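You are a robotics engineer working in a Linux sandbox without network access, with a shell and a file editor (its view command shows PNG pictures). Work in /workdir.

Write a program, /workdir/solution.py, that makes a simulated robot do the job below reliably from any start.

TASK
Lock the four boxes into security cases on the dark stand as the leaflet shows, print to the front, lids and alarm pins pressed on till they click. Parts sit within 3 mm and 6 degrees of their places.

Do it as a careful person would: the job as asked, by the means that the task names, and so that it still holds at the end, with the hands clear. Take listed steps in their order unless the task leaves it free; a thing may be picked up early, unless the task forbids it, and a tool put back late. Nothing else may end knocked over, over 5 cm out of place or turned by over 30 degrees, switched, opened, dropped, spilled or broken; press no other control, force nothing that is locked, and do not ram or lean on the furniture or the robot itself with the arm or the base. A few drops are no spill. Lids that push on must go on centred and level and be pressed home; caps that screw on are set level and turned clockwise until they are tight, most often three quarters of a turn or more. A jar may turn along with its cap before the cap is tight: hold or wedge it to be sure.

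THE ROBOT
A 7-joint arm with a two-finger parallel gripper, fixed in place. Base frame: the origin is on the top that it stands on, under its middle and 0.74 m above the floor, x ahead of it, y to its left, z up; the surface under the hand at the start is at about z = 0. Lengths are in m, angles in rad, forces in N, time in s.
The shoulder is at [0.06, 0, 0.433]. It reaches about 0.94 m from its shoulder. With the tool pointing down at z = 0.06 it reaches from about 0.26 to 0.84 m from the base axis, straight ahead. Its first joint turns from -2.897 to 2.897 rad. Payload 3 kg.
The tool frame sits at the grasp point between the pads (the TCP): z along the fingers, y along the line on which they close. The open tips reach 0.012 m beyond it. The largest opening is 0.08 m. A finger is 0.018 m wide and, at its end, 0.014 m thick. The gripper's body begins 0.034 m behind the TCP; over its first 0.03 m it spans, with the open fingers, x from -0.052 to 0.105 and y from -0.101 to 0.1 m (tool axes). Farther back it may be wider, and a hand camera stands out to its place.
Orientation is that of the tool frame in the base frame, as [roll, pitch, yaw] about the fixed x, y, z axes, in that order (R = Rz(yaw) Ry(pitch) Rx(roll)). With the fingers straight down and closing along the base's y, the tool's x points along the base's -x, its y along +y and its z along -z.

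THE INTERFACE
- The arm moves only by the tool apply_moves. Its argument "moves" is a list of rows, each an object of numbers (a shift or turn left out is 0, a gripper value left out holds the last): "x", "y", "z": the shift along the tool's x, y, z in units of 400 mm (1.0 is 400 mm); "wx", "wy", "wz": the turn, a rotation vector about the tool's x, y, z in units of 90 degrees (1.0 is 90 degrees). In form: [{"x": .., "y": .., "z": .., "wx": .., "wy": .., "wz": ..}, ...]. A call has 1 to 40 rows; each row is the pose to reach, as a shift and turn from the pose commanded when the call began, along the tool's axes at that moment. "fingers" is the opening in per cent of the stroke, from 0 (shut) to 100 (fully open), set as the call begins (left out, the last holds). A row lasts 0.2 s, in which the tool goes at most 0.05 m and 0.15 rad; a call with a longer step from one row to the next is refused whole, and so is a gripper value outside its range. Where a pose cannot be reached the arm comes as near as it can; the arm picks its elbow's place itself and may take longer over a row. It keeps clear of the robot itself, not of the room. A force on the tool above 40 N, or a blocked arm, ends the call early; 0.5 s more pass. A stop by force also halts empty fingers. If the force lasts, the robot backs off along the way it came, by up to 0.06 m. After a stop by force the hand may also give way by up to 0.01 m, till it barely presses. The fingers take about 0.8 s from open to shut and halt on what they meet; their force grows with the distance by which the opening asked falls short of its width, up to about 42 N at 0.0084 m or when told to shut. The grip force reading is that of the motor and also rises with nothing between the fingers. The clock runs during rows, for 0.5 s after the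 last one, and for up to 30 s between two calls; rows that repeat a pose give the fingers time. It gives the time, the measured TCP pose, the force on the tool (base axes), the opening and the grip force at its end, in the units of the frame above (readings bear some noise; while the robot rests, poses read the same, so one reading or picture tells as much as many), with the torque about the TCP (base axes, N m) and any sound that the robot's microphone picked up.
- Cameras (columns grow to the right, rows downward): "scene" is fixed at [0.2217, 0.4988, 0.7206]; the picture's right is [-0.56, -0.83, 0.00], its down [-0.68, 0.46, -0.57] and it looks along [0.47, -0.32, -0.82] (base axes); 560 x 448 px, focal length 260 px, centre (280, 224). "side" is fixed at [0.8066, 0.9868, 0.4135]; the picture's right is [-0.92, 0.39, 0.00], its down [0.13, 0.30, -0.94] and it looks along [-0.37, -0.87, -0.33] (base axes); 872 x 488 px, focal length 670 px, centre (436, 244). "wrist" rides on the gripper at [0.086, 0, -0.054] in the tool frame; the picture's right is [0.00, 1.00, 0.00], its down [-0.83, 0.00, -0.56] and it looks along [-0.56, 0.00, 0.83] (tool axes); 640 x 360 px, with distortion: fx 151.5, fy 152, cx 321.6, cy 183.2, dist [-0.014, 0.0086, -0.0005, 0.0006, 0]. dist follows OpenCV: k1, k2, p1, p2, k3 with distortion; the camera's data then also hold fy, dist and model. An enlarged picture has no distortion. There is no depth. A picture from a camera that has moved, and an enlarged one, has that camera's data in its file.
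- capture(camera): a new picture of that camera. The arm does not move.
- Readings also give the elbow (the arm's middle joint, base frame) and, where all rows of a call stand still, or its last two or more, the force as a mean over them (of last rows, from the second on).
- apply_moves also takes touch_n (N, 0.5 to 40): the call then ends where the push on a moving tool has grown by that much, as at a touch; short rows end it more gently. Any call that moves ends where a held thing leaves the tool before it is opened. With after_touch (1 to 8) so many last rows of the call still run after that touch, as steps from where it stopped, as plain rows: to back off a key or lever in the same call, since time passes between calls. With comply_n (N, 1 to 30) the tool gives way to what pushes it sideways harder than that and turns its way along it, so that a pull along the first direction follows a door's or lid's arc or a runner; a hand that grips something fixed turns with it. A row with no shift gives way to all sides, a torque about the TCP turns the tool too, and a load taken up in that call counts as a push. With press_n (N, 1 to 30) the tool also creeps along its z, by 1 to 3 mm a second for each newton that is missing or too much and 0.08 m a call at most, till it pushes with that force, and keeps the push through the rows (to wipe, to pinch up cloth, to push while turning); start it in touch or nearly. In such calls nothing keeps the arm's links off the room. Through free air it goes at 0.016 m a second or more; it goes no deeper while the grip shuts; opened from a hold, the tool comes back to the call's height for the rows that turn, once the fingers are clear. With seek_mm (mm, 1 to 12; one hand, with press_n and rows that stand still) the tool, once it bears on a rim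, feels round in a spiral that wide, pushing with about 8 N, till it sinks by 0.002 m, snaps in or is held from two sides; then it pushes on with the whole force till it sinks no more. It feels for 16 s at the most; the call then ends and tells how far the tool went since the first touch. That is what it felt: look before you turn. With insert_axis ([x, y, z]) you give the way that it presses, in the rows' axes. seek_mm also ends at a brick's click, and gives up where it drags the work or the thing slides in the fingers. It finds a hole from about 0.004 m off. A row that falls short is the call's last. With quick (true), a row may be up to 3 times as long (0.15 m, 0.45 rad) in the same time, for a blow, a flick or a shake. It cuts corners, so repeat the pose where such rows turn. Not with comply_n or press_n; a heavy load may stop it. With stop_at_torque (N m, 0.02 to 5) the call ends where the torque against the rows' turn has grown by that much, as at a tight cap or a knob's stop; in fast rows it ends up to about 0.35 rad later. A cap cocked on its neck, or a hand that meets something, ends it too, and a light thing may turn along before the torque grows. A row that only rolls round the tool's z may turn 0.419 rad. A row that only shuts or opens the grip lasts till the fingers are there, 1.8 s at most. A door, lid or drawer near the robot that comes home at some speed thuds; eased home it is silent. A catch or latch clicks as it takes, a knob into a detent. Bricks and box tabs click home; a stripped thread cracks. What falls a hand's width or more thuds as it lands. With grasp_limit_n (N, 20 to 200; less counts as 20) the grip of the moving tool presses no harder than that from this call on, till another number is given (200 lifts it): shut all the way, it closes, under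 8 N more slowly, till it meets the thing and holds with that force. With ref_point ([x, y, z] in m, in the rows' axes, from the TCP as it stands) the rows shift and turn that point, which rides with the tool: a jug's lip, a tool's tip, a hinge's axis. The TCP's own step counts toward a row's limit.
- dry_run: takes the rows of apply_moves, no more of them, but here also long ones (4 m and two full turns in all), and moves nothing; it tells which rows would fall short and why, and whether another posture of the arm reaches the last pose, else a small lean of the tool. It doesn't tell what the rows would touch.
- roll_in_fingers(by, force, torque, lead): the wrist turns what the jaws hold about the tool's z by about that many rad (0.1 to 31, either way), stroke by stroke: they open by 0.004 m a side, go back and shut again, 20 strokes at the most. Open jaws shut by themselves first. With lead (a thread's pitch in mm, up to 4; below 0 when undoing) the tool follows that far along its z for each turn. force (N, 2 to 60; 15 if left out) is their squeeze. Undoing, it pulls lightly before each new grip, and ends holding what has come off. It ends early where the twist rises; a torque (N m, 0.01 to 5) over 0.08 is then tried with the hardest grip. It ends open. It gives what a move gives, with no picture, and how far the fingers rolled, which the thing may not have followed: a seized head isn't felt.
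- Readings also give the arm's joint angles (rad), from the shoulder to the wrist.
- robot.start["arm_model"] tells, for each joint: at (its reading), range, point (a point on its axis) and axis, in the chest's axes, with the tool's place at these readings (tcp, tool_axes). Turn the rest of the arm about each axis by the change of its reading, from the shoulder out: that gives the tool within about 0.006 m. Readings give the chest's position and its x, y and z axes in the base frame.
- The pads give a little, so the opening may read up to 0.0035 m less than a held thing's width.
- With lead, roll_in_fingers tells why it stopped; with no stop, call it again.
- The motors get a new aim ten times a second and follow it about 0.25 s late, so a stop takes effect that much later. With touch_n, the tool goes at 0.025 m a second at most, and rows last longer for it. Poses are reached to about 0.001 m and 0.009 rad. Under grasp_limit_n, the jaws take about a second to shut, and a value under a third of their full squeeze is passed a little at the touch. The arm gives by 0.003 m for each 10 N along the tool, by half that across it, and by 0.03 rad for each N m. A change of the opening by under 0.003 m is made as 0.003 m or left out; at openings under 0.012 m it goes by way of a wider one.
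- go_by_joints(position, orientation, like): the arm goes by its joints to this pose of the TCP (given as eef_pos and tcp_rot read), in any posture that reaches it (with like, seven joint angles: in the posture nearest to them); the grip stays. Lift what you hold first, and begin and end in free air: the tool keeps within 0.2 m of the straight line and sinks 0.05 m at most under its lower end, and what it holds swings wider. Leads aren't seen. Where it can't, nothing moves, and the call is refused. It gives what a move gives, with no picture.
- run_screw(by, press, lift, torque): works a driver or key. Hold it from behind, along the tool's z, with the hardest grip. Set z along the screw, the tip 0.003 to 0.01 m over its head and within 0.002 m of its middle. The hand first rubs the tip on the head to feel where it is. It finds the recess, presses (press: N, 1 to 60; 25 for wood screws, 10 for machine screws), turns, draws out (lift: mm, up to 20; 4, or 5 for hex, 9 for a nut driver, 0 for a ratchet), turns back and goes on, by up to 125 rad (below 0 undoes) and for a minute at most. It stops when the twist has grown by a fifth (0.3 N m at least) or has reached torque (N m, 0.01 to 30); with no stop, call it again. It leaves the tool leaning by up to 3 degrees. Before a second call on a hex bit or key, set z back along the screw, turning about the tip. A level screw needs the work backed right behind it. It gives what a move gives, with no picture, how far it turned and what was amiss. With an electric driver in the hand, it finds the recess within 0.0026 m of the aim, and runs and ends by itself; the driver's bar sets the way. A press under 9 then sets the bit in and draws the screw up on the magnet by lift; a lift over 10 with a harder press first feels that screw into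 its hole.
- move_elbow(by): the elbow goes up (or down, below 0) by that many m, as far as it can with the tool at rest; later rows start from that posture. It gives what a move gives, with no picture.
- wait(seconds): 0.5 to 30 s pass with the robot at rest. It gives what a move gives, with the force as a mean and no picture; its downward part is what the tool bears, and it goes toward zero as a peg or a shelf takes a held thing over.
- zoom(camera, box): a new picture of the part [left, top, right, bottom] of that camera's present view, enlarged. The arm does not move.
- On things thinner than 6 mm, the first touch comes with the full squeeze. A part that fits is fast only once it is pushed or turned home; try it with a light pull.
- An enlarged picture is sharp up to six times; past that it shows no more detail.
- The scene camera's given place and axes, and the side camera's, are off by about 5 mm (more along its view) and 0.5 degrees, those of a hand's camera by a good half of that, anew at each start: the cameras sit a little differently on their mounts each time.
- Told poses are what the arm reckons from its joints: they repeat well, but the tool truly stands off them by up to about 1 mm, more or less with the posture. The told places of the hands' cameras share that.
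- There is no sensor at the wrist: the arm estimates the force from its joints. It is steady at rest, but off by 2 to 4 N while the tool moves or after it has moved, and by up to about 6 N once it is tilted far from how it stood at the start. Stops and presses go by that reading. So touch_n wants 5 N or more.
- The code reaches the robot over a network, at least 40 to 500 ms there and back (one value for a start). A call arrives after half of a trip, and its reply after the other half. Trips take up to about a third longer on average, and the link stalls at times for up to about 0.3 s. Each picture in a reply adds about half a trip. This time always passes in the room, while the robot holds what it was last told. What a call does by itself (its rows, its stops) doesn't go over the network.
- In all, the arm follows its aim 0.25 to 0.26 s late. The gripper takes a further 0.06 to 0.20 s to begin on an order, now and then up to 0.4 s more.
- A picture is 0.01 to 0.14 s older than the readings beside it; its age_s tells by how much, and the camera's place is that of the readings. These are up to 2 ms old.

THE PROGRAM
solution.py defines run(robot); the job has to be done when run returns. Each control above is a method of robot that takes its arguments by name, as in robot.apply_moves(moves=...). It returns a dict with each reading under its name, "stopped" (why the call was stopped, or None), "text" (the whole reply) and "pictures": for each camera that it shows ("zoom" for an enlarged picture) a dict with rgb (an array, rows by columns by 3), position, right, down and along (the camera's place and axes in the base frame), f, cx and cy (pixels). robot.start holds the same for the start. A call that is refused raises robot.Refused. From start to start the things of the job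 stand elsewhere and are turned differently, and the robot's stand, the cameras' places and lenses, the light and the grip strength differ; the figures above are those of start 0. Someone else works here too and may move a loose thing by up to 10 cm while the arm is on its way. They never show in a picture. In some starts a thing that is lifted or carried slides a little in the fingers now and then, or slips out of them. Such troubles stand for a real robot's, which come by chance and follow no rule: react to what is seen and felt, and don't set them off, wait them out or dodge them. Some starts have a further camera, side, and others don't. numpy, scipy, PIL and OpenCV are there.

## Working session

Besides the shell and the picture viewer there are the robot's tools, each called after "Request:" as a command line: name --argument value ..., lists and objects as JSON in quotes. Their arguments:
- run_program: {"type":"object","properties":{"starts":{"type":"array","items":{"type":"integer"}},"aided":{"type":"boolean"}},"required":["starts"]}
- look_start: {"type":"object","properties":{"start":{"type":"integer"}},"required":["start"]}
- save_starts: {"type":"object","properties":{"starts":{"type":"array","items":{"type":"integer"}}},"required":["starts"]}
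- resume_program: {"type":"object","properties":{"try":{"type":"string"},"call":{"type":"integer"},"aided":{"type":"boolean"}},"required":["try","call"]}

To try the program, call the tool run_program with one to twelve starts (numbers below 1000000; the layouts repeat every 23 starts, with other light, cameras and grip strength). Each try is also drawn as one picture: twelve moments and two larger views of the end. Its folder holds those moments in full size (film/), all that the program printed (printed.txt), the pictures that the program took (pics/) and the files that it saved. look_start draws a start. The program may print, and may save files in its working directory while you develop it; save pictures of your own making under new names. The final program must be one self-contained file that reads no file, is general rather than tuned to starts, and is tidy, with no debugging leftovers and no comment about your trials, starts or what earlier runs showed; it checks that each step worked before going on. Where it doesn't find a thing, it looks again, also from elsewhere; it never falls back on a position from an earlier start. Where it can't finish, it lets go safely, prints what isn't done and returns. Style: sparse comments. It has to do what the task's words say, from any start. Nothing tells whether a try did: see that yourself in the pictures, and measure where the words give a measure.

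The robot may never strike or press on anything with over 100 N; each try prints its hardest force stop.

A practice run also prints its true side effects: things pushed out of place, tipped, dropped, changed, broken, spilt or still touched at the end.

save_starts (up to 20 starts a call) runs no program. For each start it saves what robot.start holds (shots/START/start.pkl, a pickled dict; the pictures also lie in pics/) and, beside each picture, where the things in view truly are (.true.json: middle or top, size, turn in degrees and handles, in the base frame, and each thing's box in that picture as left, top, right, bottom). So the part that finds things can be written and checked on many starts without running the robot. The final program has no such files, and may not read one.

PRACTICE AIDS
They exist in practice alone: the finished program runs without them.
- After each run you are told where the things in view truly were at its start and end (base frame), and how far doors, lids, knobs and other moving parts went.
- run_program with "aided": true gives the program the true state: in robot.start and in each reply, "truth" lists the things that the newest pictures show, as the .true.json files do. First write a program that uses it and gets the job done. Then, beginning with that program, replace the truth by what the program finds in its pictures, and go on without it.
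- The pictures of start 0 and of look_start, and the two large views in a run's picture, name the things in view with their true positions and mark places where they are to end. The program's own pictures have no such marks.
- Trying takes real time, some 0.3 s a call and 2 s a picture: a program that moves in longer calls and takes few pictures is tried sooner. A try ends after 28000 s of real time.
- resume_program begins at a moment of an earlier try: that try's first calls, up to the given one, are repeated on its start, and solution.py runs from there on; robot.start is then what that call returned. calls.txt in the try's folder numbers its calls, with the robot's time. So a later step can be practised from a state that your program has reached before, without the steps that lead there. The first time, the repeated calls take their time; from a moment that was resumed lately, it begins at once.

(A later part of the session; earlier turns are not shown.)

```bash
cd /workdir; cat src/p7_scene.py src/p8_job.py
```

```text
# ---------------------------------------------------------------- what is where

STANDING = (.007, .007, .0012, .004, .004, .1)
HELD = (.007, .0006, .007, .012, .15, .012)
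ROUGH = (.012, .012, .004, .01, .01, .08)
SEEN, SURE = .5, .62


class Scene:
    """The things on the table and the cameras that see them."""

    def __init__(self, robot, arm):
        self.robot, self.arm, self.things, self.correction = robot, arm, [], np.eye(4)
        self.mount = inv(arm.T) @ View(robot.start['pictures']['wrist'], np.eye(4)).T

    def add(self, kind, T, seat=None):
        self.things.append(Thing(kind, T, seat))
        return self.things[-1]

    def shift(self, thing, T):
        change = T @ inv(thing.T)
        for other in self.things:
            if other.within(thing):
                other.T = change @ other.T

    def room(self, *without):
        return Blocks.join([TABLE, MOUNT] + [t.kind.hull.at(t.T) for t in self.things if t not in without and not t.lost])

    def hiders(self, thing=None):
        return Blocks.join([fingers(self.arm.width).at(self.arm.T), HAND_FRONT.at(self.arm.T)]
                           + [t.kind.solids.at(t.T) for t in self.things if t is not thing and not t.lost])

    def look(self, points, margin=.012):
        """An enlarged picture of these points from the hand camera."""
        lens = self.robot.start['pictures']['wrist']
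        size = np.array(lens['rgb'].shape[1::-1])
        local = place(inv(self.arm.T @ self.mount), points.reshape(-1, 3))
        depth = np.maximum(local[:, 2:], .02)
        uv = (lens['cx'], lens['cy']) + lens['f'] * local[:, :2] / depth
        low, high = (uv - lens['f'] * margin / depth).min(0).clip(0, size), (uv + lens['f'] * margin / depth).max(0).clip(0, size)
        half = np.maximum((high - low) / 2, size / 8)
        centre = ((low + high) / 2).clip(half, size - half)
        reply = self.robot.zoom(camera='wrist', box=np.r_[centre - half, centre + half].tolist())
        return View(reply['pictures']['zoom'], self.correction)

    def look_at(self, *things):
        return self.look(np.concatenate([place(t.T, t.kind.edges) for t in things]))

    def find(self, view, thing, spread=STANDING, pivot=None):
        """Brings a thing's pose up to date if the view shows it about where it was."""
        if thing.kind is PIN and pivot is None:
            spread = (*spread[:5], 1e-3)
        T, score = locate(view, thing.kind, thing.T, spread, self.hiders(thing).near(np.linspace(view.T[:3, 3], thing.T[:3, 3], 6), .16), pivot)
        if score > SEEN:
            self.shift(thing, T)
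        return score > SEEN

    def calibrate(self, stand):
        """Finds how the hand camera sits on its mount, from the fingers and the level top of the stand."""
        marks, tool, nothing = finger_marks(self.arm.width), self.arm.T, Blocks.of()
        near, far = self.look(place(tool, marks.edges)), self.look_at(stand)
        pads = locate(near, marks, tool, (.008, .008, .008, .001, .001, .001), nothing)[0]
        first = inv(near.T) @ tool @ inv(pads) @ near.T
        seen = locate(far, STAND, stand.T, (.016, .016, .012, .02, .02, .06), self.hiders(stand))[0]
        level = far.T @ first @ inv(far.T) @ seen
        level = frame(level[:3, 3] * (1, 1, 0), yaw_of(level) * Z)
        sightings = [Sighting(near, marks, pads, nothing), Sighting(far, STAND, seen, self.hiders(stand))]
        if not all(s.share for s in sightings):
            return False

        def poses(x):
            undo = near.T @ inv(frame(x[:3], x[3:6])) @ inv(near.T)
            return [undo @ tool, undo @ level @ frame(x[6:9], x[9:])]

        sigma = np.array([.004] * 3 + [.006] * 3 + [.005, .005, .0007, .0007, .0007, .02])
        x = adjust(sightings, poses, sigma, np.r_[first[:3, 3], np.zeros(9)], (7, 5, 3, 2, 1.5, 1.5))
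        if min(s.score(T) for s, T in zip(sightings, poses(x))) < SEEN:
            return False
        self.correction, stand.T = self.correction @ frame(x[:3], x[3:6]), level @ frame(x[6:9], x[9:])
        return True

    def go_and_see(self, points, room=None, avoid=()):
        """Takes the hand camera to where it sees these points from near by, and from a new side."""
        room, options = room or self.room(), []
        middle = (points.min(0) + points.max(0)) / 2
        for yaw, tilt, distance in itertools.product(np.arange(12) * np.pi / 6, np.arange(-.9, .6, .24), (.16, .22, .3, .4, .5, .6)):
            T = frame(turn=yaw * Z) @ frame(turn=(np.pi + tilt) * Y)
            T[:3, 3] = middle - place(T @ self.mount, distance * unit(Z - .2 * Y))
            eye, local = (T @ self.mount)[:3, 3], place(inv(T @ self.mount), points)
            slope = local[:, :2] / np.maximum(local[:, 2:], 1e-3)
            missed = (np.abs(slope[:, 0]) > 1.5) | (slope[:, 1] < -1.1) | (slope[:, 1] > .35) | room.hide(eye, points + .003 * Z)
            repeated = sum(max(dot(unit(eye - middle), unit(old - middle)) - .8, 0) for old in avoid)
            options.append((T, 6 * missed.mean() + 2 * distance + 1 - unit(eye - middle)[2] + 6 * repeated))
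        T, cost = map(np.array, zip(*options))
        extra, q = best_posture(T[:, None], room)
        cost += .5 * extra + squeeze(Blocks.join([HAND, fingers(STROKE)]).at(T).gap(room), .025, .04)
        cost += .08 * np.nan_to_num(np.abs(q[:, 0] - self.arm.q)).max(1)
        if not np.isfinite(cost.min()):
            raise Trouble('no place to look from')
        self.arm.travel(T[cost.argmin()], q[cost.argmin(), 0], 0, room)
        return (self.arm.T @ self.mount)[:3, 3]

    def family(self, root):
        return [t for t in self.things if t.within(root)]

    def seek(self, root, views, centre, radius, hiders=Blocks.of()):
        """Searches the views for a thing together with what sits in it; gives how well it was seen."""
        group = Kind.group([(t.kind, inv(root.T) @ t.T) for t in self.family(root)])
        best = (root.T, 0)
        for view in views:
            for T in search(view, group, centre * (1, 1, 0), radius):
                T, score = locate(view, group, T, ROUGH, hiders)
                best = max(best, (T, score * min(2 * Sighting(view, group, T, hiders).share, 1) ** .5), key=lambda b: b[1])
        if best[1] > SEEN:
            self.shift(root, frame(best[0][:3, 3] * (1, 1, 0), yaw_of(best[0]) * Z))
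        return best[1]

    def corners(self, things):
        return np.concatenate([t.kind.hull.at(t.T).corners() for t in things])

    def survey(self):
        """Finds the stand, the trays with their parts and the leaflet, and calibrates the hand camera."""
        arm, aloft = self.arm, Blocks.join([MOUNT, TABLE.at(frame(.27 * Z))])
        self.stand, self.leaflet, self.trays = self.add(STAND, np.eye(4)), self.add(LEAFLET, np.eye(4)), {}
        for kind, pockets in TRAYS.items():
            self.trays[kind.name] = tray = self.add(kind, np.eye(4))
            for part, spot in pockets:
                self.add(part, frame(spot), tray)
        arm.rise(max(.32 - arm.T[2, 3], .001))
        missing = [self.stand, *self.trays.values(), self.leaflet]
        views = [View(p, np.eye(4)) for p in self.robot.start['pictures'].values()]
        for bearing in (0, -.9, .9, -1.8, 1.8, None):
            missing = [t for t in missing if self.seek(t, views, .3 * X, .72) < SURE]
            if not missing or bearing is None:
                break
            area = place(frame(turn=bearing * Z), np.array([[x, y, 0] for x in (.2, .8) for y in (-.35, .35)]))
            self.go_and_see(area, aloft)
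            views = [self.look(area)]
        if missing:
            raise Trouble('not found: ' + ', '.join(t.kind.name for t in missing))
        eyes = []
        for _ in range(3):
            eyes.append(self.go_and_see(self.corners(self.things[:1] + self.things[2:]), avoid=eyes))
            if self.seek(self.stand, [self.look(self.corners([self.stand]), .06)], self.stand.T[:3, 3], .12) > SEEN and self.calibrate(self.stand):
                return self.review(eyes[-1:])
        raise Trouble('the stand is not seen well')

    def review(self, eyes=()):
        """Looks at everything again, from other sides if need be; parts that are not in their places count as lost."""
        eyes, todo = list(eyes), [t for t in self.things if not t.lost]
        for attempt in range(3):
            if attempt or not eyes:
                eyes.append(self.go_and_see(self.corners([t for t in todo if t.kind is not LEAFLET] or todo), avoid=eyes))
            for root in [t for t in self.things if t.seat is None and any(u.within(t) for u in todo)]:
                family = self.family(root)
                view = self.look(self.corners(family), .03)
                if root in todo and not root.kind.zones:
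                    hand = Blocks.join([fingers(self.arm.width).at(self.arm.T), HAND_FRONT.at(self.arm.T)])
                    if self.seek(root, [view], root.T[:3, 3], .03, hand) < SURE:
                        wide = self.look(self.corners(family), .13)
                        if self.seek(root, [wide], root.T[:3, 3], .13, hand) < SEEN:
                            continue
                        view = self.look(self.corners(family), .03)
                    todo.remove(root)
                todo = [t for t in todo if not (t in family and (t.fitted or self.find(view, t)))]
            if not [t for t in todo if t.kind is not LEAFLET]:
                break
        for thing in todo:
            if thing.kind.zones:
                thing.lost, thing.seat = True, None


# ---------------------------------------------------------------- the job

HOVER, LIFT = .04, .07


class Step:
    """Where a part is to go: its pose in its seat, how deep it goes in, and whether it is pressed till it clicks."""

    def __init__(self, kind, seat, spot, depth=0, press=False):
        self.kind, self.seat, self.spot, self.depth, self.press = kind, seat, spot, depth, press
        # The fingers do not fit into a case, so a box slides the last of its way.
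        self.slide = .0225 if kind in BOXES.values() and depth else 0
        self.entry = depth - self.slide

    def home(self):
        return self.seat.T @ self.spot

    def release(self):
        return raised(self.home(), self.slide)


class Plan:
    """The cheapest grip for taking a part to a step, given the ratings of all grips at both ends."""

    def __init__(self, part, step, grips, take, put):
        total = grips.cost + take[0] + put[0]
        g = total.argmin()
        self.part, self.step, self.cost, self.width, self.opening = part, step, total[g], grips.width[g], grips.opening[g]
        self.grip, self.q_take, self.q_put = inv(part.T) @ take[1][g], take[2][g], put[2][g]
        self.spin = inv(step.release()) @ put[1][g] @ inv(self.grip)


class Job:
    def __init__(self, robot):
        self.arm = Arm(robot)
        self.scene = Scene(robot, self.arm)
        self.grips = {kind: Grips(kind) for kind in (*CASES.values(), *BOXES.values(), *LIDS.values(), PIN)}

    def plans(self, parts, steps, most):
        grips = self.grips[steps[0].kind]
        takes = [grips.rate(p.T, LIFT, self.scene.room(p), most) for p in parts]
        puts = [grips.rate(s.release(), max(s.entry + .025, HOVER), self.scene.room(), most) for s in steps]
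        return [[Plan(p, s, grips, take, put) for p, take in zip(parts, takes)] for s, put in zip(steps, puts)]

    def loose(self, kind):
        return [t for t in self.scene.things if t.kind is kind and not t.fitted and not t.lost]

    def choose(self, steps):
        """The plan for the first of these like steps that leaves the easiest ones for the rest."""
        parts = self.loose(steps[0].kind)
        if not parts:
            raise Trouble(f'no {steps[0].kind.name} is found')
        for most in (.4, 1.4, np.inf):
            table = self.plans(parts, steps, most)
            best = min(([row[k] for row, k in zip(table, order)] for order in itertools.permutations(range(len(parts)))),
                       key=lambda plans: sum(min(p.cost, 100) ** 2 for p in plans))
            if max(p.cost for p in best) < most + .4:
                break
        if not np.isfinite(best[0].cost):
            raise Trouble(f'no grip for the {steps[0].kind.name}')
        return best[0]

    def pick(self, plan):
        arm, scene, part = self.arm, self.scene, plan.part
        arm.travel(part.T @ plan.grip, plan.q_take, HOVER, scene.room())
        if apart(arm.T, part.T @ plan.grip)[0] > HOVER + .05:
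            arm.glide(raised(part.T @ plan.grip, HOVER + .02), plan.opening)
        if not scene.find(scene.look_at(part), part):
            raise Trouble(f'the {part.kind.name} is not where it was')
        tool = part.T @ plan.grip
        arm.glide(raised(tool, .02), plan.opening)
        if abs(arm.width - plan.opening) > .003:
            arm.grip(plan.opening)
        if not arm.feel(tool, .005, 9):
            raise Trouble(f'the fingers met something at the {part.kind.name}')
        arm.grip(0)
        if not -.004 < arm.width - plan.width < .003:
            raise Trouble(f'the {part.kind.name} is not in the fingers')
        self.origin = Step(part.kind, part.seat, inv(part.seat.T) @ part.T)
        self.load, self.held, arm.least_width = part, inv(plan.grip), plan.width - .006

    def put(self, plan):
        arm, scene, part, step = self.arm, self.scene, plan.part, plan.step
        entry, tool = step.entry, step.release() @ plan.spin @ plan.grip
        arm.travel(tool, plan.q_put, entry + .02, scene.room(part), part.kind.hull.at(self.held))
        if apart(arm.T, tool)[0] > entry + .045:
            arm.glide(raised(tool, entry + .025))
        part.T, part.seat = arm.T @ self.held, None
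        view = scene.look(np.concatenate([place(part.T, part.kind.edges), place(step.home(), part.kind.edges)]), .02)
        if not scene.find(view, part, HELD, arm.T):
            raise Trouble('the part is not seen in the fingers')
        if step.depth and not scene.find(view, step.seat):
            raise Trouble('the seat is not seen')
        self.held = inv(arm.T) @ part.T
        tool = step.release() @ plan.spin @ inv(self.held)
        arm.glide(raised(tool, entry + .004))
        if not arm.feel(raised(tool, max(entry - .004, -.001)), .002, 8) and step.depth:
            raise Trouble('it does not go in')
        if step.press:
            arm.follow(steady(arm.aim, tool, .003))
            for d in (.003, .006, .009):
                clicks = arm.clicks
                arm.follow(steady(arm.aim, raised(tool, -d), .0016))
                if arm.clicks > clicks:
                    break
            arm.follow([tool])
        elif step.depth:
            arm.feel(tool, .005, 10)
        arm.grip(plan.opening)
        part.T, part.seat, part.fitted, self.load = step.home(), step.seat, bool(step.depth), None
        arm.rise(HOVER)
        scene.find(scene.look_at(part), part, (.003, .003, .006, .02, .02, .05))

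    def carry_out(self, make_plan):
        for attempt in range(3):
            self.load = None
            try:
                plan = make_plan()
                self.pick(plan)
                return self.put(plan)
            except Trouble as trouble:
                print(trouble)
                if self.load and self.arm.width > self.arm.least_width:
                    raise
                if self.load:
                    self.load.T, self.load.seat = self.origin.home(), self.origin.seat
                    self.arm.grip(STROKE * .7)
                self.scene.review()
                if any(t.lost for t in self.scene.things):
                    raise
        raise Trouble('gave up')

    def fit(self, steps):
        for k in range(len(steps)):
            self.carry_out(lambda: self.choose(steps[k:]))

    def make_way(self, blockers, steps):
        """Sets aside, on the emptied side of the case tray, the lids that the blockers would leave no room to take."""
        scene, kind = self.scene, steps[0].kind
        spots = [Step(kind, scene.trays['case tray'], frame((x, -.035, .016 + PLUG), yaw * Z))
                 for x in (.1, .04, -.02, -.08) for yaw in (np.pi / 2, -np.pi / 2)]

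        def later(lid, T, most):
            things, ghost = scene.things, Thing(kind, T)
            scene.things = [t for t in things if t is not lid and t.kind is not blockers[0].kind] + [Thing(b.kind, b.home()) for b in blockers]
            cost = max(row[0].cost for row in self.plans([ghost], steps, most))
            scene.things = things
            return cost

        def aside(lid):
            free = [s for s in spots if kind.hull.at(s.home()).gap(scene.room(lid, s.seat)) > .005]
            for most in (.6, np.inf):
                for plan in sorted((row[0] for row in self.plans([lid], free, most)), key=lambda p: p.cost):
                    if plan.cost < most and later(lid, plan.step.home(), most) < most:
                        return plan
            raise Trouble('no place to set the lid aside')

        for lid in self.loose(kind):
            if later(lid, lid.T, .8) > .8:
                self.carry_out(lambda: aside(lid))

    def seats(self, kind):
        return [t for t in self.scene.things if t.kind is kind and t.fitted]

    def lid_steps(self, size):
        return [Step(LIDS[size], case, frame(HALVES[size][2] * Z), PLUG, True) for case in self.seats(CASES[size])]

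    def work(self):
        wide, tall = ([Step(CASES[size], self.scene.stand, frame((x, ROWS[size], POCKET_FLOOR)), STAND_TOP - POCKET_FLOOR)
                       for x in COLUMNS] for size in ('wide', 'tall'))
        self.fit(wide)
        self.make_way(tall, self.lid_steps('wide'))
        self.fit(tall)
        for size in ('tall', 'wide'):
            self.fit([Step(BOXES[size], case, frame(FLOOR * Z), HALVES[size][2] - FLOOR) for case in self.seats(CASES[size])])
        for size in ('wide', 'tall'):
            self.fit(self.lid_steps(size))
        self.fit([Step(PIN, lid, frame((HALVES[size][0] + HOLE_OUT, 0, CAP)), SHANK, True)
                  for size in ('wide', 'tall') for lid in self.seats(LIDS[size])])
```

```bash
cd /workdir; cat dev/main.py dev/harness.py dev/fake.py dev/fakes.sh dev/build.sh dev/view.py dev/pics.py; ls runs runs/*
```

```text
def run(robot):
    robot = _Robot(robot); job = Job(robot)
    try:
        job.scene.survey(); _log('correction', _d(np.eye(4), job.scene.correction))
        job.work(); print('done')
    except Trouble as e:
        print('TROUBLE', e)
        if _FAKE: raise
    finally:
        _pk.dump(_REC, open('rec.pkl', 'wb'))
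import os as _os
_FAKE = _os.getcwd().startswith('/tmp/fk')


# ======== development harness
import pickle as _pk, time as _time
_LOG = open('log.txt', 'w'); _REC = []; _Z = [0]
np.set_printoptions(suppress=True, linewidth=200)
def _log(*a):
    print(*a, file=_LOG); _LOG.flush()
def _d(A, B):
    D = inv(A) @ B
    return np.r_[D[:3, 3] * 1e3, turn_of(D) * 1e3].round(1)
def _w(A, B):
    return np.r_[(B - A)[:3, 3] * 1e3, turn_of(B @ inv(A)) * 1e3].round(1)
class _Robot:
    def __init__(s, r): s.r = r; s.start = r.start; s.Refused = r.Refused; s.n = 0; s.last = r.start; s.truth = r.start.get('truth')
    def __getattr__(s, name):
        def call(**kw):
            s.n += 1
            try: rep = getattr(s.r, name)(**kw)
            except s.r.Refused as e:
                _log(f'  #{s.n} {name} REFUSED', e); raise
            if name == 'zoom':
                _Z[0] += 1; s.truth = rep.get('truth')
                rep['pictures']['zoom']['index'] = _Z[0]
            elif 'time_s' in rep:
                s.last = rep
                extra = [l for l in rep['text'].split('\n') if l.split(':')[0] not in ('time_s', 'eef_pos', 'tcp_rot', 'wrist_force', 'ft_torque', 'grip_width', 'gripper_force', 'joint angles', 'elbow', 'chest position', 'chest axes', 'mean force', 'stopped') and not l.startswith('joints allow')]
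                if extra or rep['stopped']: _log(f'  #{s.n} EXTRA', rep['stopped'], extra)
            return rep
        return call
_follow, _swing, _locate, _vinit = Arm.follow, Arm.swing, locate, View.__init__
def _f(self, poses, opening=None, **o):
    ok = None
    try:
        ok = _follow(self, poses, opening, **o)
        return ok
    finally:
        _log(f'  #{self.robot.n} t{self.robot.last["time_s"]:.0f} n{len(poses)} z{poses[-1][2,3]*1e3:.1f}', '' if opening is None else f'o{opening*1e3:.0f}', '' if ok else 'FAIL', _w(poses[-1], self.T), 'F', self.force.round(0), f'w{self.width*1e3:.1f}', *o.values())
def _s(self, q):
    try: _swing(self, q)
    finally: _log(f'  #{self.robot.n} t{self.robot.last["time_s"]:.0f} swing', (self.T[:3,3]*1e3).round(), q.round(1), 'dq', np.abs(q - self.q).max().round(2), f'w{self.width*1e3:.1f}')
def _vi(self, picture, correction):
    _vinit(self, picture, correction); self.index = picture.get('index'); self.correction = correction
def locate(view, kind, T, spread, hiders, pivot=None):
    R, score = _locate(view, kind, T, spread, hiders, pivot)
    P = T if pivot is None else pivot
    _log(f'  see[{view.index}] {kind.name} {score:.2f}', _d(P, R @ inv(T) @ P), f'f{view.f:.0f}', (R[:3, 3]*1e3).round(1), round(np.degrees(yaw_of(R)), 1))
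    _REC.append(dict(index=view.index, correction=view.correction, kind=kind.name, T=T, R=R, score=score, spread=spread, hiders=(hiders.T, hiders.half), pivot=pivot, edges=kind.edges, solids=(kind.solids.T, kind.solids.half), rounds=kind.rounds))
    return R, score
Arm.follow, Arm.swing, View.__init__ = _f, _s, _vi
def _wrap(cls, name, fmt):
    old = getattr(cls, name)
    def new(self, *a, **k):
        t0 = _time.process_time(); _log(f'{name}', fmt(self, *a, **k)); r = old(self, *a, **k); dt = _time.process_time() - t0
        if dt > 2: _log(f'  ({name} cpu {dt:.1f})')
        return r
    setattr(cls, name, new)
_wrap(Job, 'pick', lambda s, p: f'{p.part.kind.name} cost {p.cost:.2f} tcp {(p.grip[:3, 3] * 1e3).round()} x {p.grip[:3, 0].round(2)}' + ('' if p.step.depth else ' ASIDE'))
_wrap(Job, 'put', lambda s, *a: '')
_wrap(Scene, 'review', lambda s, *a: '')
_print = print
def print(*a, **k):
    _print(*a, **k)
    if 'file' not in k: _log('PRINT', *a)
"""kinematic stand-in for the robot, to catch exceptions and try the planner: no vision"""
import sys,time; sys.path.insert(0,'/workdir/dev')
from lay import *
import os
D=f'/tmp/fk{os.getpid()}'; os.makedirs(D,exist_ok=True); os.chdir(D)
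import types
def go(s):
    m=types.ModuleType('sol'); exec(compile(open('/workdir/solution.py').read(),'/workdir/solution.py','exec'),m.__dict__)
    Rot=m.Rotation
    class R:
        class Refused(Exception): pass
        def __init__(r):
            r.start=dict(start(s)); r.start['truth']=truth(s); r.q=np.array(r.start['joint angles']); r.T=m.forward(r.q)[0]; r.w=.08; r.t=0; r.last_open=.08
        def rep(r,text=''): return dict(eef_pos=r.T[:3,3],tcp_rot=Rot.from_matrix(r.T[:3,:3]).as_euler('xyz'),wrist_force=np.zeros(3),grip_width=r.w,stopped=None,text=text or 'time_s: 0',time_s=r.t,**{'joint angles':r.q})
        def apply_moves(r,moves,fingers=None,**k):
            assert 1<=len(moves)<=40
            T0=r.T; P=T0
            for mv in moves:
                T=T0@m.frame([mv[a]*.4 for a in 'xyz'],[mv['w'+a]*np.pi/2 for a in 'xyz']); d,a=m.apart(P,T); assert d<.05 and a<.15,(d,a); P=T
                q=m.track(T,r.q)
                if q is None or np.abs(q-r.q).max()>.6: print('   unreachable row',T[:3,3].round(3)); break
                r.q,r.T=q,T; r.t+=.2
            r.t+=.8
            if fingers is not None:
                r.w=fingers*.0008 if fingers else r.hold(); r.last_open=r.w
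            return r.rep()
        def hold(r): return r.last_open-.012 if r.last_open<.0799 else .072
        def go_by_joints(r,position,orientation,like):
            r.t+=1.2+np.abs(r.q-like).max()*1.3; r.q=np.array(like); r.T=m.forward(r.q)[0]; return r.rep()
        def zoom(r,camera,box):
            r.t+=.6; p=dict(r.start['pictures']['wrist']); p['rgb']=p['rgb'][:20,:20]; return dict(pictures=dict(zoom=p),text='')
    m._locate=lambda view,kind,T,*a:(T,1); m.Scene.calibrate=lambda *a:True
    LL=layout(m,s); LL['leaflet']=LL['lid tray']@m.frame((.1,.075,0))
    def seek(self,root,*a): self.shift(root,LL[root.kind.name]); return 1
    m.Scene.seek=seek
    m.View.__init__.__globals__['edge_field']=lambda im:(im[...,:2],1)
    r=R(); t0=time.time()
    try: m.run(r); out='ok'
    except m.Trouble as e: out='TROUBLE '+str(e)
    L=open('log.txt').read().split('\n'); open(f'/tmp/fk/log{s}.txt','w').write('\n'.join(L))
    print(s,out,'robot s',round(r.t),'cpu',round(time.time()-t0),'swings',sum('swing' in l for l in L),' '.join(l.split('cost ')[1].split()[0]+'A'*('ASIDE' in l) for l in L if 'cost ' in l),flush=True)
for s in map(int,sys.argv[1:]): go(s)
#!/bin/bash
export OMP_NUM_THREADS=1 OPENBLAS_NUM_THREADS=1
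cd /workdir; echo "$@" | tr ' ' '\n' | xargs -P2 -n1 python3 dev/fake.py 2>&1 | grep -v '^done\|^TROUBLE'
#!/bin/bash
# build.sh final | dev [extra files]
cd /workdir
if [ "$1" = final ]; then cat src/p*.py > solution.py; else shift; cat src/p*.py dev/harness.py "$@" > solution.py; fi
python3 -c "import ast;ast.parse(open('solution.py').read())" && wc -l solution.py
"""view.py RUN index...  : the program's zooms with its fits"""
from lay import *; from pics import *; from show import *
m=load(); KINDS={k.name:k for k in [*m.CASES.values(),*m.BOXES.values(),*m.LIDS.values(),m.PIN,m.STAND,m.LEAFLET,*m.TRAYS]}
Zs=zooms(sys.argv[1]); R=recs(sys.argv[1]); ims=[]
for a in sys.argv[2:]:
    i=int(a.rstrip('r')); rs=[r for r in R if r['index']==i]
    v=m.View(Zs[i],rs[0]['correction'] if rs else np.eye(4))
    ims.append(label(overlay(m,v,[] if a[-1]=='r' else [(m.Kind('',r['edges'],m.Blocks(*r['solids']),rounds=r['rounds']),r['R'],m.Blocks(*r['hiders'])) for r in rs if r['score']>float(__import__('os').environ.get('TH',0))][-12:],S=1),f'{i} '+' '.join(f"{r['kind']} {r['score']:.2f}" for r in rs[-3:])))
sheet(ims,'/workdir/tmp/a.png',2)
import json,glob,pickle,numpy as np,cv2
def zooms(run):
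    out=[None]
    for f in sorted(glob.glob(f'/workdir/runs/{run}*/pics/*_zoom.json'),key=lambda f:int(f.split('/')[-1].split('_')[0])):
        p=json.load(open(f)); p={k:(np.array(v) if isinstance(v,list) else v) for k,v in p.items()}; p['rgb']=cv2.imread(f[:-4]+'png')[...,::-1].copy(); p['file']=f; out.append(p)
    return out
def recs(run): return pickle.load(open(glob.glob(f'/workdir/runs/{run}*/rec.pkl')[0],'rb'))
runs:
003_start0
004_start22
005_start3
006_start0

runs/003_start0:
boxes_scene.png
boxes_side.png
calls.txt
cases_scene.png
cases_side.png
film
film.png
leaf_scene.png
leaf_side.png
leaf_wrist.png
lids_scene.png
lids_side.png
pics
printed.txt
solution.py
stand_scene.png
stand_side.png

runs/004_start22:
calls.txt
film
film.png
log.pkl
pics
printed.txt
solution.py

runs/005_start3:
calls.txt
film
film.png
log.pkl
pics
printed.txt
solution.py

runs/006_start0:
calls.txt
film
film.png
log.txt
pics
printed.txt
rec.pkl
solution.py
```

```bash
cd /workdir; dev/build.sh dev dev/main.py
```

```text
1189 solution.py
```

Request:
run_program --starts '[1,0,7]'

```text
start 1: the program ran to its end; ended at 305 s after 174 calls; force stops 0; side effects: sc lid wide1 is still touched; picture: runs/007_start1/film.png
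truly, at the start (base frame, m): security case stand middle [0.429, -0.199, 0.013], turned 178.0 degrees; tall security case middle [0.769, -0.29, 0.055], turned 180.0 degrees; face serum box middle [0.198, -0.323, 0.049], turned -178.0 degrees; tall security case middle [0.644, -0.29, 0.055], turned 180.0 degrees; face serum box middle [0.098, -0.327, 0.049], turned -178.0 degrees; wide security case middle [0.769, -0.21, 0.039], turned 180.0 degrees; whitening strips box middle [0.195, -0.243, 0.033], turned -178.0 degrees; wide security case middle [0.644, -0.21, 0.039], turned 180.0 degrees; whitening strips box middle [0.095, -0.247, 0.033], turned -178.0 degrees; short case lid middle [0.48, -0.436, 0.016], turned 179.0 degrees; alarm pin middle [0.068, -0.183, 0.03], turned -178.0 degrees; short case lid middle [0.355, -0.433, 0.016], turned 179.0 degrees; alarm pin middle [0.118, -0.181, 0.03], turned -178.0 degrees; long case lid middle [0.482, -0.356, 0.016], turned 179.0 degrees; alarm pin middle [0.168, -0.179, 0.03], turned -178.0 degrees; long case lid middle [0.357, -0.353, 0.016], turned 179.0 degrees
truly, at the end (base frame, m): security case stand middle [0.429, -0.199, 0.013], turned 178.0 degrees; tall security case middle [0.486, -0.24, 0.059], turned 178.0 degrees; face serum box middle [0.374, -0.237, 0.057], turned 178.0 degrees; tall security case middle [0.362, -0.236, 0.059], turned 178.0 degrees; face serum box middle [0.497, -0.242, 0.057], turned 178.0 degrees; wide security case middle [0.488, -0.16, 0.043], turned 178.0 degrees; whitening strips box middle [0.374, -0.157, 0.041], turned 177.0 degrees; wide security case middle [0.364, -0.156, 0.043], turned 178.0 degrees; whitening strips box middle [0.499, -0.16, 0.041], turned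 178.0 degrees; short case lid middle [0.48, -0.436, 0.016], turned 179.0 degrees; alarm pin middle [0.068, -0.183, 0.03], turned -178.0 degrees; short case lid middle [0.355, -0.433, 0.016], turned 179.0 degrees; alarm pin middle [0.118, -0.181, 0.03], turned -178.0 degrees; long case lid middle [0.727, -0.203, 0.027], turned 90.0 degrees; alarm pin middle [0.168, -0.179, 0.03], turned -178.0 degrees; long case lid middle [0.488, -0.161, 0.123], turned 178.0 degrees
the seat is not seen
TROUBLE the seat is not seen

start 0: the program ran to its end; ended at 88 s after 43 calls; force stops 0; side effects: none; picture: runs/007_start0/film.png
truly, at the start (base frame, m): security case stand middle [0.472, 0.194, 0.013], turned -148.0 degrees; tall security case middle [0.784, 0.374, 0.055], turned -135.0 degrees; face serum box middle [0.403, -0.057, 0.049], turned -135.0 degrees; tall security case middle [0.696, 0.286, 0.055], turned -135.0 degrees; face serum box middle [0.332, -0.127, 0.049], turned -135.0 degrees; wide security case middle [0.728, 0.43, 0.039], turned -135.0 degrees; whitening strips box middle [0.346, 0.0, 0.033], turned -135.0 degrees; wide security case middle [0.639, 0.342, 0.039], turned -135.0 degrees; whitening strips box middle [0.276, -0.071, 0.033], turned -135.0 degrees; short case lid middle [0.692, 0.077, 0.016], turned -138.0 degrees; alarm pin middle [0.212, -0.042, 0.03], turned -135.0 degrees; short case lid middle [0.6, -0.007, 0.016], turned -138.0 degrees; alarm pin middle [0.247, -0.007, 0.03], turned -135.0 degrees; long case lid middle [0.638, 0.136, 0.016], turned -138.0 degrees; alarm pin middle [0.283, 0.028, 0.03], turned -135.0 degrees; long case lid middle [0.546, 0.052, 0.016], turned -138.0 degrees
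truly, at the end (base frame, m): security case stand middle [0.472, 0.194, 0.013], turned -148.0 degrees; tall security case middle [0.784, 0.374, 0.055], turned -135.0 degrees; face serum box middle [0.403, -0.057, 0.049], turned -135.0 degrees; tall security case middle [0.696, 0.286, 0.055], turned -135.0 degrees; face serum box middle [0.332, -0.127, 0.049], turned -135.0 degrees; wide security case middle [0.713, 0.417, 0.049], turned -135.0 degrees; whitening strips box middle [0.346, 0.0, 0.033], turned -135.0 degrees; wide security case middle [0.638, 0.341, 0.039], turned -135.0 degrees; whitening strips box middle [0.276, -0.071, 0.033], turned -135.0 degrees; short case lid middle [0.692, 0.077, 0.016], turned -138.0 degrees; alarm pin middle [0.212, -0.042, 0.03], turned -135.0 degrees; short case lid middle [0.6, -0.007, 0.016], turned -138.0 degrees; alarm pin middle [0.247, -0.007, 0.03], turned -135.0 degrees; long case lid middle [0.638, 0.136, 0.016], turned -138.0 degrees; alarm pin middle [0.283, 0.028, 0.03], turned -135.0 degrees; long case lid middle [0.546, 0.052, 0.016], turned -138.0 degrees
the part slipped out of the fingers
the wide case is not where it was
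the wide case is not where it was
TROUBLE gave up

start 7: the program ran to its end; ended at 40 s after 11 calls; force stops 0; side effects: none; picture: runs/007_start7/film.png
truly, at the start (base frame, m): security case stand middle [0.231, 0.478, 0.013], turned -86.0 degrees; tall security case middle [0.293, 0.815, 0.055], turned -95.0 degrees; face serum box middle [0.325, 0.255, 0.049], turned -87.0 degrees; tall security case middle [0.282, 0.691, 0.055], turned -95.0 degrees; face serum box middle [0.33, 0.155, 0.049], turned -87.0 degrees; wide security case middle [0.214, 0.822, 0.039], turned -95.0 degrees; whitening strips box middle [0.245, 0.251, 0.033], turned -87.0 degrees; wide security case middle [0.203, 0.698, 0.039], turned -95.0 degrees; whitening strips box middle [0.25, 0.151, 0.033], turned -87.0 degrees; short case lid middle [0.445, 0.529, 0.016], turned -90.0 degrees; alarm pin middle [0.186, 0.123, 0.03], turned -87.0 degrees; short case lid middle [0.445, 0.404, 0.016], turned -90.0 degrees; alarm pin middle [0.184, 0.173, 0.03], turned -87.0 degrees; long case lid middle [0.365, 0.529, 0.016], turned -90.0 degrees; alarm pin middle [0.181, 0.223, 0.03], turned -87.0 degrees; long case lid middle [0.365, 0.404, 0.016], turned -90.0 degrees
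truly, at the end (base frame, m): security case stand middle [0.231, 0.478, 0.013], turned -86.0 degrees; tall security case middle [0.293, 0.815, 0.055], turned -95.0 degrees; face serum box middle [0.325, 0.255, 0.049], turned -87.0 degrees; tall security case middle [0.282, 0.691, 0.055], turned -95.0 degrees; face serum box middle [0.33, 0.155, 0.049], turned -87.0 degrees; wide security case middle [0.214, 0.822, 0.039], turned -95.0 degrees; whitening strips box middle [0.245, 0.251, 0.033], turned -87.0 degrees; wide security case middle [0.203, 0.698, 0.039], turned -95.0 degrees; whitening strips box middle [0.25, 0.151, 0.033], turned -87.0 degrees; short case lid middle [0.445, 0.529, 0.016], turned -90.0 degrees; alarm pin middle [0.186, 0.123, 0.03], turned -87.0 degrees; short case lid middle [0.445, 0.404, 0.016], turned -90.0 degrees; alarm pin middle [0.184, 0.173, 0.03], turned -87.0 degrees; long case lid middle [0.365, 0.529, 0.016], turned -90.0 degrees; alarm pin middle [0.181, 0.223, 0.03], turned -87.0 degrees; long case lid middle [0.365, 0.404, 0.016], turned -90.0 degrees
TROUBLE no clear way for the arm
```

```bash
cd /workdir; cut -c1-170 runs/007_start7/log.txt; echo ------; cut -c1-170 runs/007_start0/log.txt | tail -75
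```

```text
  #1 t1 n2 z338.6   [ 0.1  0.   0.2 -0.   0.  -0. ] F [-0. -0. -0.] w80.0
  see[None] stand 0.79 [ -2.3  -2.    0.2   0.1  -0.1 -16.9] f232 [221.8 478.1   0.2] -86.0
  see[None] stand 0.55 [  1.3  -2.3   0.1   0.2  -0.2 -20.9] f232 [222.2 477.5   0.1] 93.8
  see[None] stand 0.54 [ 0.3 -1.4 -0.  -0.1  0.  19.2] f232 [390.6 471.8  -0. ] -93.9
  see[None] stand 0.51 [ 0.6  3.2 -0.   0.1 -0.2  2.7] f152 [407.2 467.4  -0. ] -89.8
  see[None] stand 0.33 [ 2.3  4.  -0.1 -0.1  0.1  4.9] f152 [404.  466.3  -0.1] 90.3
  see[None] stand 0.31 [  0.9   0.7   0.4   0.3   0.3 -20.5] f152 [984.8 508.8   0.4] 3.8
  see[None] stand 0.82 [ -4.5  -0.    1.    1.1  -2.2 -25.5] f668 [231.6 472.5   1. ] -86.5
  see[None] stand 0.61 [  3.7   0.1   0.8  -0.2   1.7 -28.8] f668 [231.6 471.7   0.8] 93.3
  see[None] stand 0.45 [  0.4  -5.1  -0.   -2.3  -1.3 -61.5] f668 [228.9 501.2  -0. ] 96.5
  see[None] box tray 0.62 [-2.1  1.4 -0.5  0.6 -0.5 33. ] f232 [277.4 202.1  -0.5] -88.1
  see[None] box tray 0.41 [-3.5  0.2  0.2 -0.2  0.2 31. ] f232 [ 67.8 196.5   0.2] 91.8
  see[None] box tray 0.19 [ 2.3  1.5  0.1  0.1 -1.3 -1.2] f232 [738.6 316.8   0.1] -15.1
  see[None] box tray 0.22 [  0.4   1.8  -0.7   0.6  -0.1 -12.1] f152 [486.2 236.4  -0.7] 89.3
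  see[None] box tray 0.16 [13.4  4.4 -0.4  0.1  0.3 11.6] f152 [396.4 430.6  -0.4] -89.3
  see[None] box tray 0.20 [-8.7 -5.1 -0.   0.4 -0.4  3.7] f152 [404.3 434.9  -0. ] 85.2
  see[None] box tray 0.57 [ -0.3  -2.6  -0.1  -5.2  -2.  -42.1] f668 [289.4 192.1  -0.1] -87.4
  see[None] box tray 0.21 [  3.3 -10.4  -0.3  -2.3   0.4  -3.5] f668 [246.1 484.2  -0.3] 94.8
  see[None] box tray 0.12 [ 2.8  1.3 -1.   0.3 -1.5 56. ] f668 [257.6 166.   -1. ] 118.2
  see[None] case tray 0.27 [-7.1 -0.   0.1  0.7 -0.6 -3.8] f232 [223.4 499.1   0.1] -85.2
  see[None] case tray 0.33 [-1.5 -0.2  0.3 -0.1 -0.1 -6.3] f232 [228.  633.5   0.3] -95.4
  see[None] case tray 0.19 [ 8.  -0.6  0.  -0.2  0.1  4.1] f232 [304.6 476.    0. ] 90.2
  see[None] case tray 0.26 [-3.2 -3.2  0.6 -1.5  0.3 12.1] f152 [403.2 456.8   0.6] 90.7
  see[None] case tray 0.16 [-0.4 -4.5 -0.1 -0.2  0.2 39.2] f152 [403.5 464.4  -0.1] -87.8
  see[None] case tray 0.08 [-10.4  -6.4   0.1  -0.1  -0.6  24.2] f152 [544.5 280.7   0.1] 81.4
  see[None] case tray 0.15 [ -3.   -2.3  -0.1  -1.   -3.4 -33.3] f668 [-185.7  573.    -0.1] 88.1
  see[None] case tray 0.16 [  0.2   0.6   0.4  -1.7  -1.5 -12.7] f668 [1004.5  172.4    0.4] -35.7
  see[None] case tray 0.33 [ 0.   0.7  0.1  0.6  0.2 14.6] f668 [ 292.7 -523.9    0.1] -74.2
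  see[None] lid tray 0.63 [ 2.4 -0.3  0.8  0.3 -0.2  1.6] f232 [395.7 465.6   0.8] -89.9
  see[None] lid tray 0.31 [-3.6 -2.1  0.1  0.2  0.3 -8.2] f232 [402.1 468.4   0.1] 89.5
  see[None] lid tray 0.22 [-0.9 -3.   0.3 -0.4 -0.1  4.9] f232 [570.8 454.6   0.3] 80.3
  see[None] lid tray 0.56 [ 1.2 -2.8 -0.1  0.2 -0.1  6.7] f152 [405.2 466.8  -0.1] -89.6
  see[None] lid tray 0.26 [-2.8  0.2  1.2 -0.2 -0.  -1.5] f152 [407.8 465.2   1.2] 89.9
  see[None] lid tray 0.25 [ -2.4  -1.1  -0.3   0.2  -0.2 -14.8] f152 [1005.7  418.7   -0.3] 4.1
  see[None] lid tray 0.65 [-3.7 -1.3  0.2  1.8 -1.9 -1.7] f668 [406.7 459.7   0.2] -90.1
  see[None] lid tray 0.37 [ -8.2   1.6  -1.2   1.4  -1.9 -18.4] f668 [232.9 468.3  -1.2] -86.1
  see[None] lid tray 0.28 [ 0.4 -2.2 -0.7  0.7  0.  59. ] f668 [246.2 192.4  -0.7] 93.4
  see[None] leaflet 0.69 [ 0.3 -5.9  0.8 -0.4 -1.5 -6.4] f232 [470.1 371.7   0.8] -90.4
  see[None] leaflet 0.38 [ 0.2 -2.7  0.1 -0.6  0.1 -4.6] f232 [  22.7 -452.3    0.1] 79.7
  see[None] leaflet 0.39 [  0.3  -0.3  -0.1   0.2   0.2 -10.6] f232 [  20.3 -495.7   -0.1] 84.4
  see[None] leaflet 0.61 [-0.  -0.2  0.1  0.1 -0.6 -9.3] f152 [1016.2  380.     0.1] 89.5
  see[None] leaflet 0.63 [ 4.2 -7.8 -0.7 -0.4  0.7  4.4] f152 [480.2 371.8  -0.7] -89.7
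  see[None] leaflet 0.28 [-0.3 -6.7  0.2  0.3  0.   4.8] f152 [1024.5  -99.1    0.2] 140.3
  see[None] leaflet 0.49 [-0.3 -0.5  0.8 -0.6 -0.1  9.9] f668 [ 424.6 -716.1    0.8] 110.6
  see[None] leaflet 0.50 [ -0.2  -1.    0.   -0.8   0.2 -15.2] f668 [ 250.9 -608.1    0. ] -70.9
  see[None] leaflet 0.23 [  0.1  -0.4  -0.4   2.    1.2 -13.6] f668 [1004.2  -91.7   -0.4] 129.2
  #2 t21 swing [527.  -1. 322.] [ 0.4  0.1 -0.4  2.2  0.   1.1 -0. ] dq 0.15 w80.0
  see[1] case tray 0.22 [ -2.5 -10.8   0.3   0.4   0.3  50.2] f215 [621.5 327.4   0.3] -92.1
  see[1] case tray 0.26 [ 4.3 -4.3 -0.5 -0.   1.2  2.2] f215 [591.7 327.7  -0.5] -89.9
  see[1] case tray 0.45 [ -6.9   6.5   0.3  -0.9  -0.3 -56.9] f215 [413.9 451.5   0.3] -88.3
  #4 t25 swing [ 324. -416.  321.] [-0.5  0.2 -0.5  2.1  0.1  1.2 -0. ] dq 0.0 w80.0
  see[2] case tray 0.03 [-9.8  3.1 -0.8 -0.3 -0.2 37.7] f205 [ 604.9 -333.8   -0.8] 92.2
  see[2] case tray 0.07 [ -3.3   0.5   0.2  -0.   -0.4 -65.2] f205 [ 351.8 -559.3    0.2] 91.3
  see[2] case tray 0.06 [-6.4  2.  -1.4  0.   0.1  2.4] f205 [  58.  -561.6   -1.4] -89.9
  #6 t30 swing [520.  40. 318.] [-0.   0.   0.1  2.3  0.2  1.1  0.7] dq 0.07 w80.0
  #7 t32 swing [333. 378. 322.] [ 0.4 -0.   0.4  2.4  0.4  0.9  1.1] dq 0.01 w80.0
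  see[3] case tray 0.18 [ 0.6  3.8 -0.7 -0.5 -0.  -5.5] f198 [312.2 468.6  -0.7] 89.7
  see[3] case tray 0.17 [-0.2  1.   0.5  2.1  0.4 56.4] f198 [245.  472.2   0.5] -86.8
  see[3] case tray 0.18 [ 5.3  3.3 -0.4  0.2  1.  67.7] f198 [238.8 566.5  -0.4] -91.1
  #9 t37 swing [ 516. -170.  318.] [-0.5  0.1  0.1  2.2  0.1  1.1  0.6] dq 0.06 w80.0
  #10 t40 swing [-114. -513.  322.] [-1.4  0.3 -0.5  2.   0.   1.2 -0.3] dq 0.04 w80.0
  see[4] case tray 0.09 [-4.4 -3.6  0.7  0.6 -0.5 -6.7] f201 [  87.6 -596.4    0.7] 89.6
  see[4] case tray 0.16 [  5.  -11.5  -0.    1.    0.4 -79.4] f201 [-173. -318.   -0.] 90.5
  see[4] case tray 0.08 [-3.7 -1.  -0.  -0.   0.   4.5] f201 [-405.  -648.3   -0. ] -89.7
PRINT TROUBLE no clear way for the arm
------
  see[17] wide case 0.44 [ 5.5  2.5  0.5 -0.2  0.  24. ] f472 [726.  428.4   2.9] -133.8
PRINT the wide case is not where it was
review 
  #30 t70 swing [539. 134. 274.] [-0.   0.2  0.2  2.2  0.2  1.   0.6] dq 0.01 w56.3
  see[18] stand 0.93 [ 0.3 -0.1 -1.7 -1.9 -1.8 37.6] f323 [470.1 195.4  -1.7] -147.8
  see[18] stand 0.57 [  1.6   3.5  -1.6   1.   -2.8 -50.4] f323 [469.7 195.2  -1.6] 32.1
  see[18] stand 0.33 [  5.5   6.8  -0.4  -0.1  -0.2 -80.4] f323 [498.3 212.2  -0.4] 35.4
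  see[19] leaflet 0.54 [ 0.  -8.7  1.4  2.8  0.1  2.2] f291 [609.9 -77.5   1.4] 45.1
  see[19] leaflet 0.90 [-0.4  0.3  1.4 -1.4 -1.1 -1.1] f291 [600.2 -75.3   1.4] -135.1
  see[19] leaflet 0.47 [-0.   0.7 -0.1 -0.2  1.  47.5] f291 [599.2 -86.9  -0.1] 42.7
  see[20] box tray 0.80 [ 0.1  0.2  0.   1.5 -0.3  4.5] f313 [337.6 -63.5   0. ] -134.7
  see[20] box tray 0.23 [-2.3  4.6 -1.9  1.3 -1.1 73.1] f313 [326.  -69.7  -1.9] -140.8
  see[20] box tray 0.26 [-0.5 -1.4 -2.1 -3.9 -3.3  6.7] f313 [338.1 -64.5  -2.1] 45.4
  see[20] wide box 0.90 [ 0.   0.   0.1 -0.  -0.1 -3.1] f313 [345.4   1.3   4.2] -135.1
  see[20] wide box 0.94 [ 0.6 -0.1  0.   0.1 -0.1 -0.6] f313 [274.9 -69.3   4. ] -135.1
  see[20] tall box 0.78 [ 0.1 -0.1  0.  -0.1 -0.1 -1.1] f313 [401.8 -54.7   4. ] -134.8
  see[20] tall box 0.89 [ 0.1 -0.1  0.  -0.1 -0.1 -0.1] f313 [ 331.3 -125.3    3.9] -134.8
  see[20] pin 0.90 [-0.  -0.1 -0.1 -0.  -0.   0. ] f313 [316.3  64.2  36.8] -134.7
  see[20] pin 0.89 [ 0.  -0.1 -0.1 -0.  -0.   0. ] f313 [280.9  28.8  36.8] -134.7
  see[20] pin 0.87 [ 0.1 -0.2 -0.1 -0.   0.   0. ] f313 [245.3  -6.6  36.8] -134.7
  see[20] pin 0.85 [-0.  -0.2 -0.1  0.   0.   0. ] f313 [209.9 -42.1  36.8] -134.7
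  see[21] case tray 0.75 [ 0.3 -0.2 -0.  -1.8 -1.9  0.1] f421 [709.4 358.1  -0. ] -135.0
  see[21] case tray 0.35 [-0.5  1.5 -4.  -3.1  1.9  2.3] f421 [700.3 346.8  -4. ] 45.1
  see[21] case tray 0.21 [11.  -0.3 -2.4 -2.3 -2.5  0.8] f421 [724.1 344.9  -2.4] -150.0
  see[21] wide case 0.52 [ 2.1 -0.1  0.2 -0.5  0.2 -4.2] f421 [726.2 432.5   2.6] -135.4
  see[21] wide case 0.88 [-0.4  0.1 -0.2 -0.3 -0.3 -0.9] f421 [644.5 349.7   3.3] -135.1
  see[21] tall case 0.82 [-0.5  0.3 -0.3 -0.5 -0.2 -1.3] f421 [790.5 382.4   2.8] -134.9
  see[21] tall case 0.84 [-0.5  0.1 -0.4 -0.7  0.  -1.3] f421 [702.5 294.3   2.8] -134.9
  see[22] lid tray 0.73 [ 0.2  0.1 -0.1  0.7 -2.3 39.1] f555 [617.8  65.3  -0.1] -137.8
  see[22] lid tray 0.29 [  3.1   0.9   2.1  -0.7   2.5 -47.3] f555 [619.3  72.3   2.1] 42.3
  see[22] lid tray 0.15 [-3.4 -7.7 -2.1  0.8 -1.1 68.5] f555 [620.9  53.9  -2.1] -146.1
  see[22] wide lid 0.79 [-0.1  0.  -0.2  0.2 -0.1  1. ] f555 [644.8 144.5  11.7] -137.6
  see[22] wide lid 0.84 [-0.1  0.1 -0.   0.1  0.1  1.8] f555 [552.8  60.8  12.1] -137.6
  see[22] tall lid 0.77 [-0.1  0.1 -0.2  0.1 -0.   1.8] f555 [698.2  85.6  11.6] -137.6
  see[22] tall lid 0.74 [-0.   0.1 -0.1  0.1  0.   1. ] f555 [606.3   1.9  11.8] -137.6
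  (review cpu 4.4)
pick wide case cost 1.25 tcp [16. -0. 73.] x [1. 0. 0.]
  #36 t81 swing [714. 421. 130.] [ 0.5  1.2  0.1  1.  -0.1  1.  -0.2] dq 0.01 w56.3
  see[23] wide case 0.46 [ 6.3  2.5  0.6 -0.3  0.3 20.1] f444 [723.4 426.3   3.2] -134.2
PRINT the wide case is not where it was
review 
  #38 t86 swing [539. 134. 274.] [-0.   0.2  0.2  2.2  0.2  1.   0.6] dq 0.03 w56.3
  see[24] stand 0.93 [-0.1  0.  -1.3 -2.  -1.7 37.8] f325 [470.2 195.4  -1.3] -147.8
  see[24] stand 0.57 [ -1.2   5.6  -1.2   1.1  -2.8 -50.3] f325 [469.9 195.3  -1.2] 32.1
  see[24] stand 0.33 [  0.8   8.5   0.6  -0.5   0.2 -81.6] f325 [493.3 210.4   0.6] 35.3
  see[25] leaflet 0.41 [ -0.3  -8.5   1.3   2.8  -0.6 -26.4] f290 [606.1 -77.6   1.3] 43.5
  see[25] leaflet 0.92 [ 0.3 -0.3  1.6 -1.  -1.3 -0.9] f290 [599.8 -75.4   1.6] -135.1
  see[25] leaflet 0.46 [ 0.1 -1.8  0.3  0.5  1.  46.6] f290 [597.4 -88.6   0.3] 42.7
  see[26] box tray 0.80 [-0.1  0.1  0.1  1.8 -0.4  5.8] f316 [337.7 -63.5   0.1] -134.7
  see[26] box tray 0.24 [-4.3  9.6 -0.6  0.7  1.1 76.8] f316 [330.6 -72.8  -0.6] -140.6
  see[26] box tray 0.26 [ 8.  -0.4  3.6 -1.5  3.9 -2.1] f316 [343.5 -58.    3.6] 44.9
  see[26] wide box 0.91 [-0.  -0.1  0.1 -0.1 -0.1 -0.8] f316 [345.3   1.4   4.2] -135.1
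  see[26] wide box 0.95 [-0.6 -0.2 -0.   0.1 -0.  -0.6] f316 [275.2 -68.8   3.9] -135.1
  see[26] tall box 0.79 [ 0.1 -0.1  0.  -0.1 -0.1 -0.5] f316 [401.8 -54.7   4. ] -134.8
  see[26] tall box 0.88 [ 0.2 -0.1 -0.  -0.1 -0.1 -0.4] f316 [ 331.2 -125.4    3.9] -134.8
  see[26] pin 0.91 [-0.  -0.1 -0.1  0.  -0.   0. ] f316 [316.2  64.3  36.8] -134.7
  see[26] pin 0.89 [ 0.1 -0.1 -0.1 -0.  -0.   0. ] f316 [280.7  28.8  36.7] -134.7
  see[26] pin 0.85 [-0.  -0.1 -0.1 -0.   0.   0. ] f316 [245.3  -6.6  36.7] -134.7
  see[26] pin 0.84 [ 0.2 -0.2 -0.1 -0.   0.  -0. ] f316 [209.7 -42.2  36.7] -134.7
  see[27] case tray 0.77 [-0.1 -0.3  0.  -1.4 -0.3  0.1] f422 [709.3 358.3   0. ] -135.0
  see[27] case tray 0.33 [-4.8  2.4 -1.9  2.9  3.2  7.9] f422 [696.3 344.3  -1.9] 45.5
  see[27] case tray 0.26 [  1.3  11.5   1.3  -3.4  -2.8 -73.2] f422 [702.  358.4   1.3] -129.2
  see[27] wide case 0.56 [ 3.7  0.1 -0.1 -0.3 -0.3 -0.9] f422 [723.5 430.    2.5] -135.4
  see[27] wide case 0.88 [-0.1  0.  -0.1 -0.3 -0.1  0.1] f422 [644.5 350.    3.3] -135.1
  see[27] tall case 0.82 [-0.5  0.1 -0.2 -0.5 -0.1  0.3] f422 [790.8 382.9   2.6] -134.9
  see[27] tall case 0.83 [-0.3  0.1 -0.2 -0.7  0.1  0.4] f422 [702.6 294.7   2.5] -134.9
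  see[28] lid tray 0.73 [ 0.1 -0.2 -0.1  0.4 -1.6 38.5] f556 [617.5  65.4  -0.1] -137.8
  see[28] lid tray 0.29 [  0.8  -2.6  -1.9   1.1   0.7 -46.5] f556 [620.2  72.   -1.9] 42.3
  see[28] lid tray 0.21 [12.   8.2  0.8 -0.6 -0.3 69.8] f556 [622.8  70.9   0.8] 39.0
  see[28] wide lid 0.78 [ 0.   0.  -0.1  0.1 -0.1 -0.4] f556 [644.6 144.5  11.6] -137.7
  see[28] wide lid 0.84 [-0.   0.1 -0.   0.1  0.   0.3] f556 [552.6  60.9  12. ] -137.6
  see[28] tall lid 0.76 [-0.   0.  -0.1  0.   0.  -2.2] f556 [698.   85.7  11.5] -137.7
  see[28] tall lid 0.75 [-0.2  0.1 -0.   0.1  0.   0.6] f556 [606.2   2.1  11.8] -137.6
  (review cpu 3.9)
PRINT TROUBLE gave up
```

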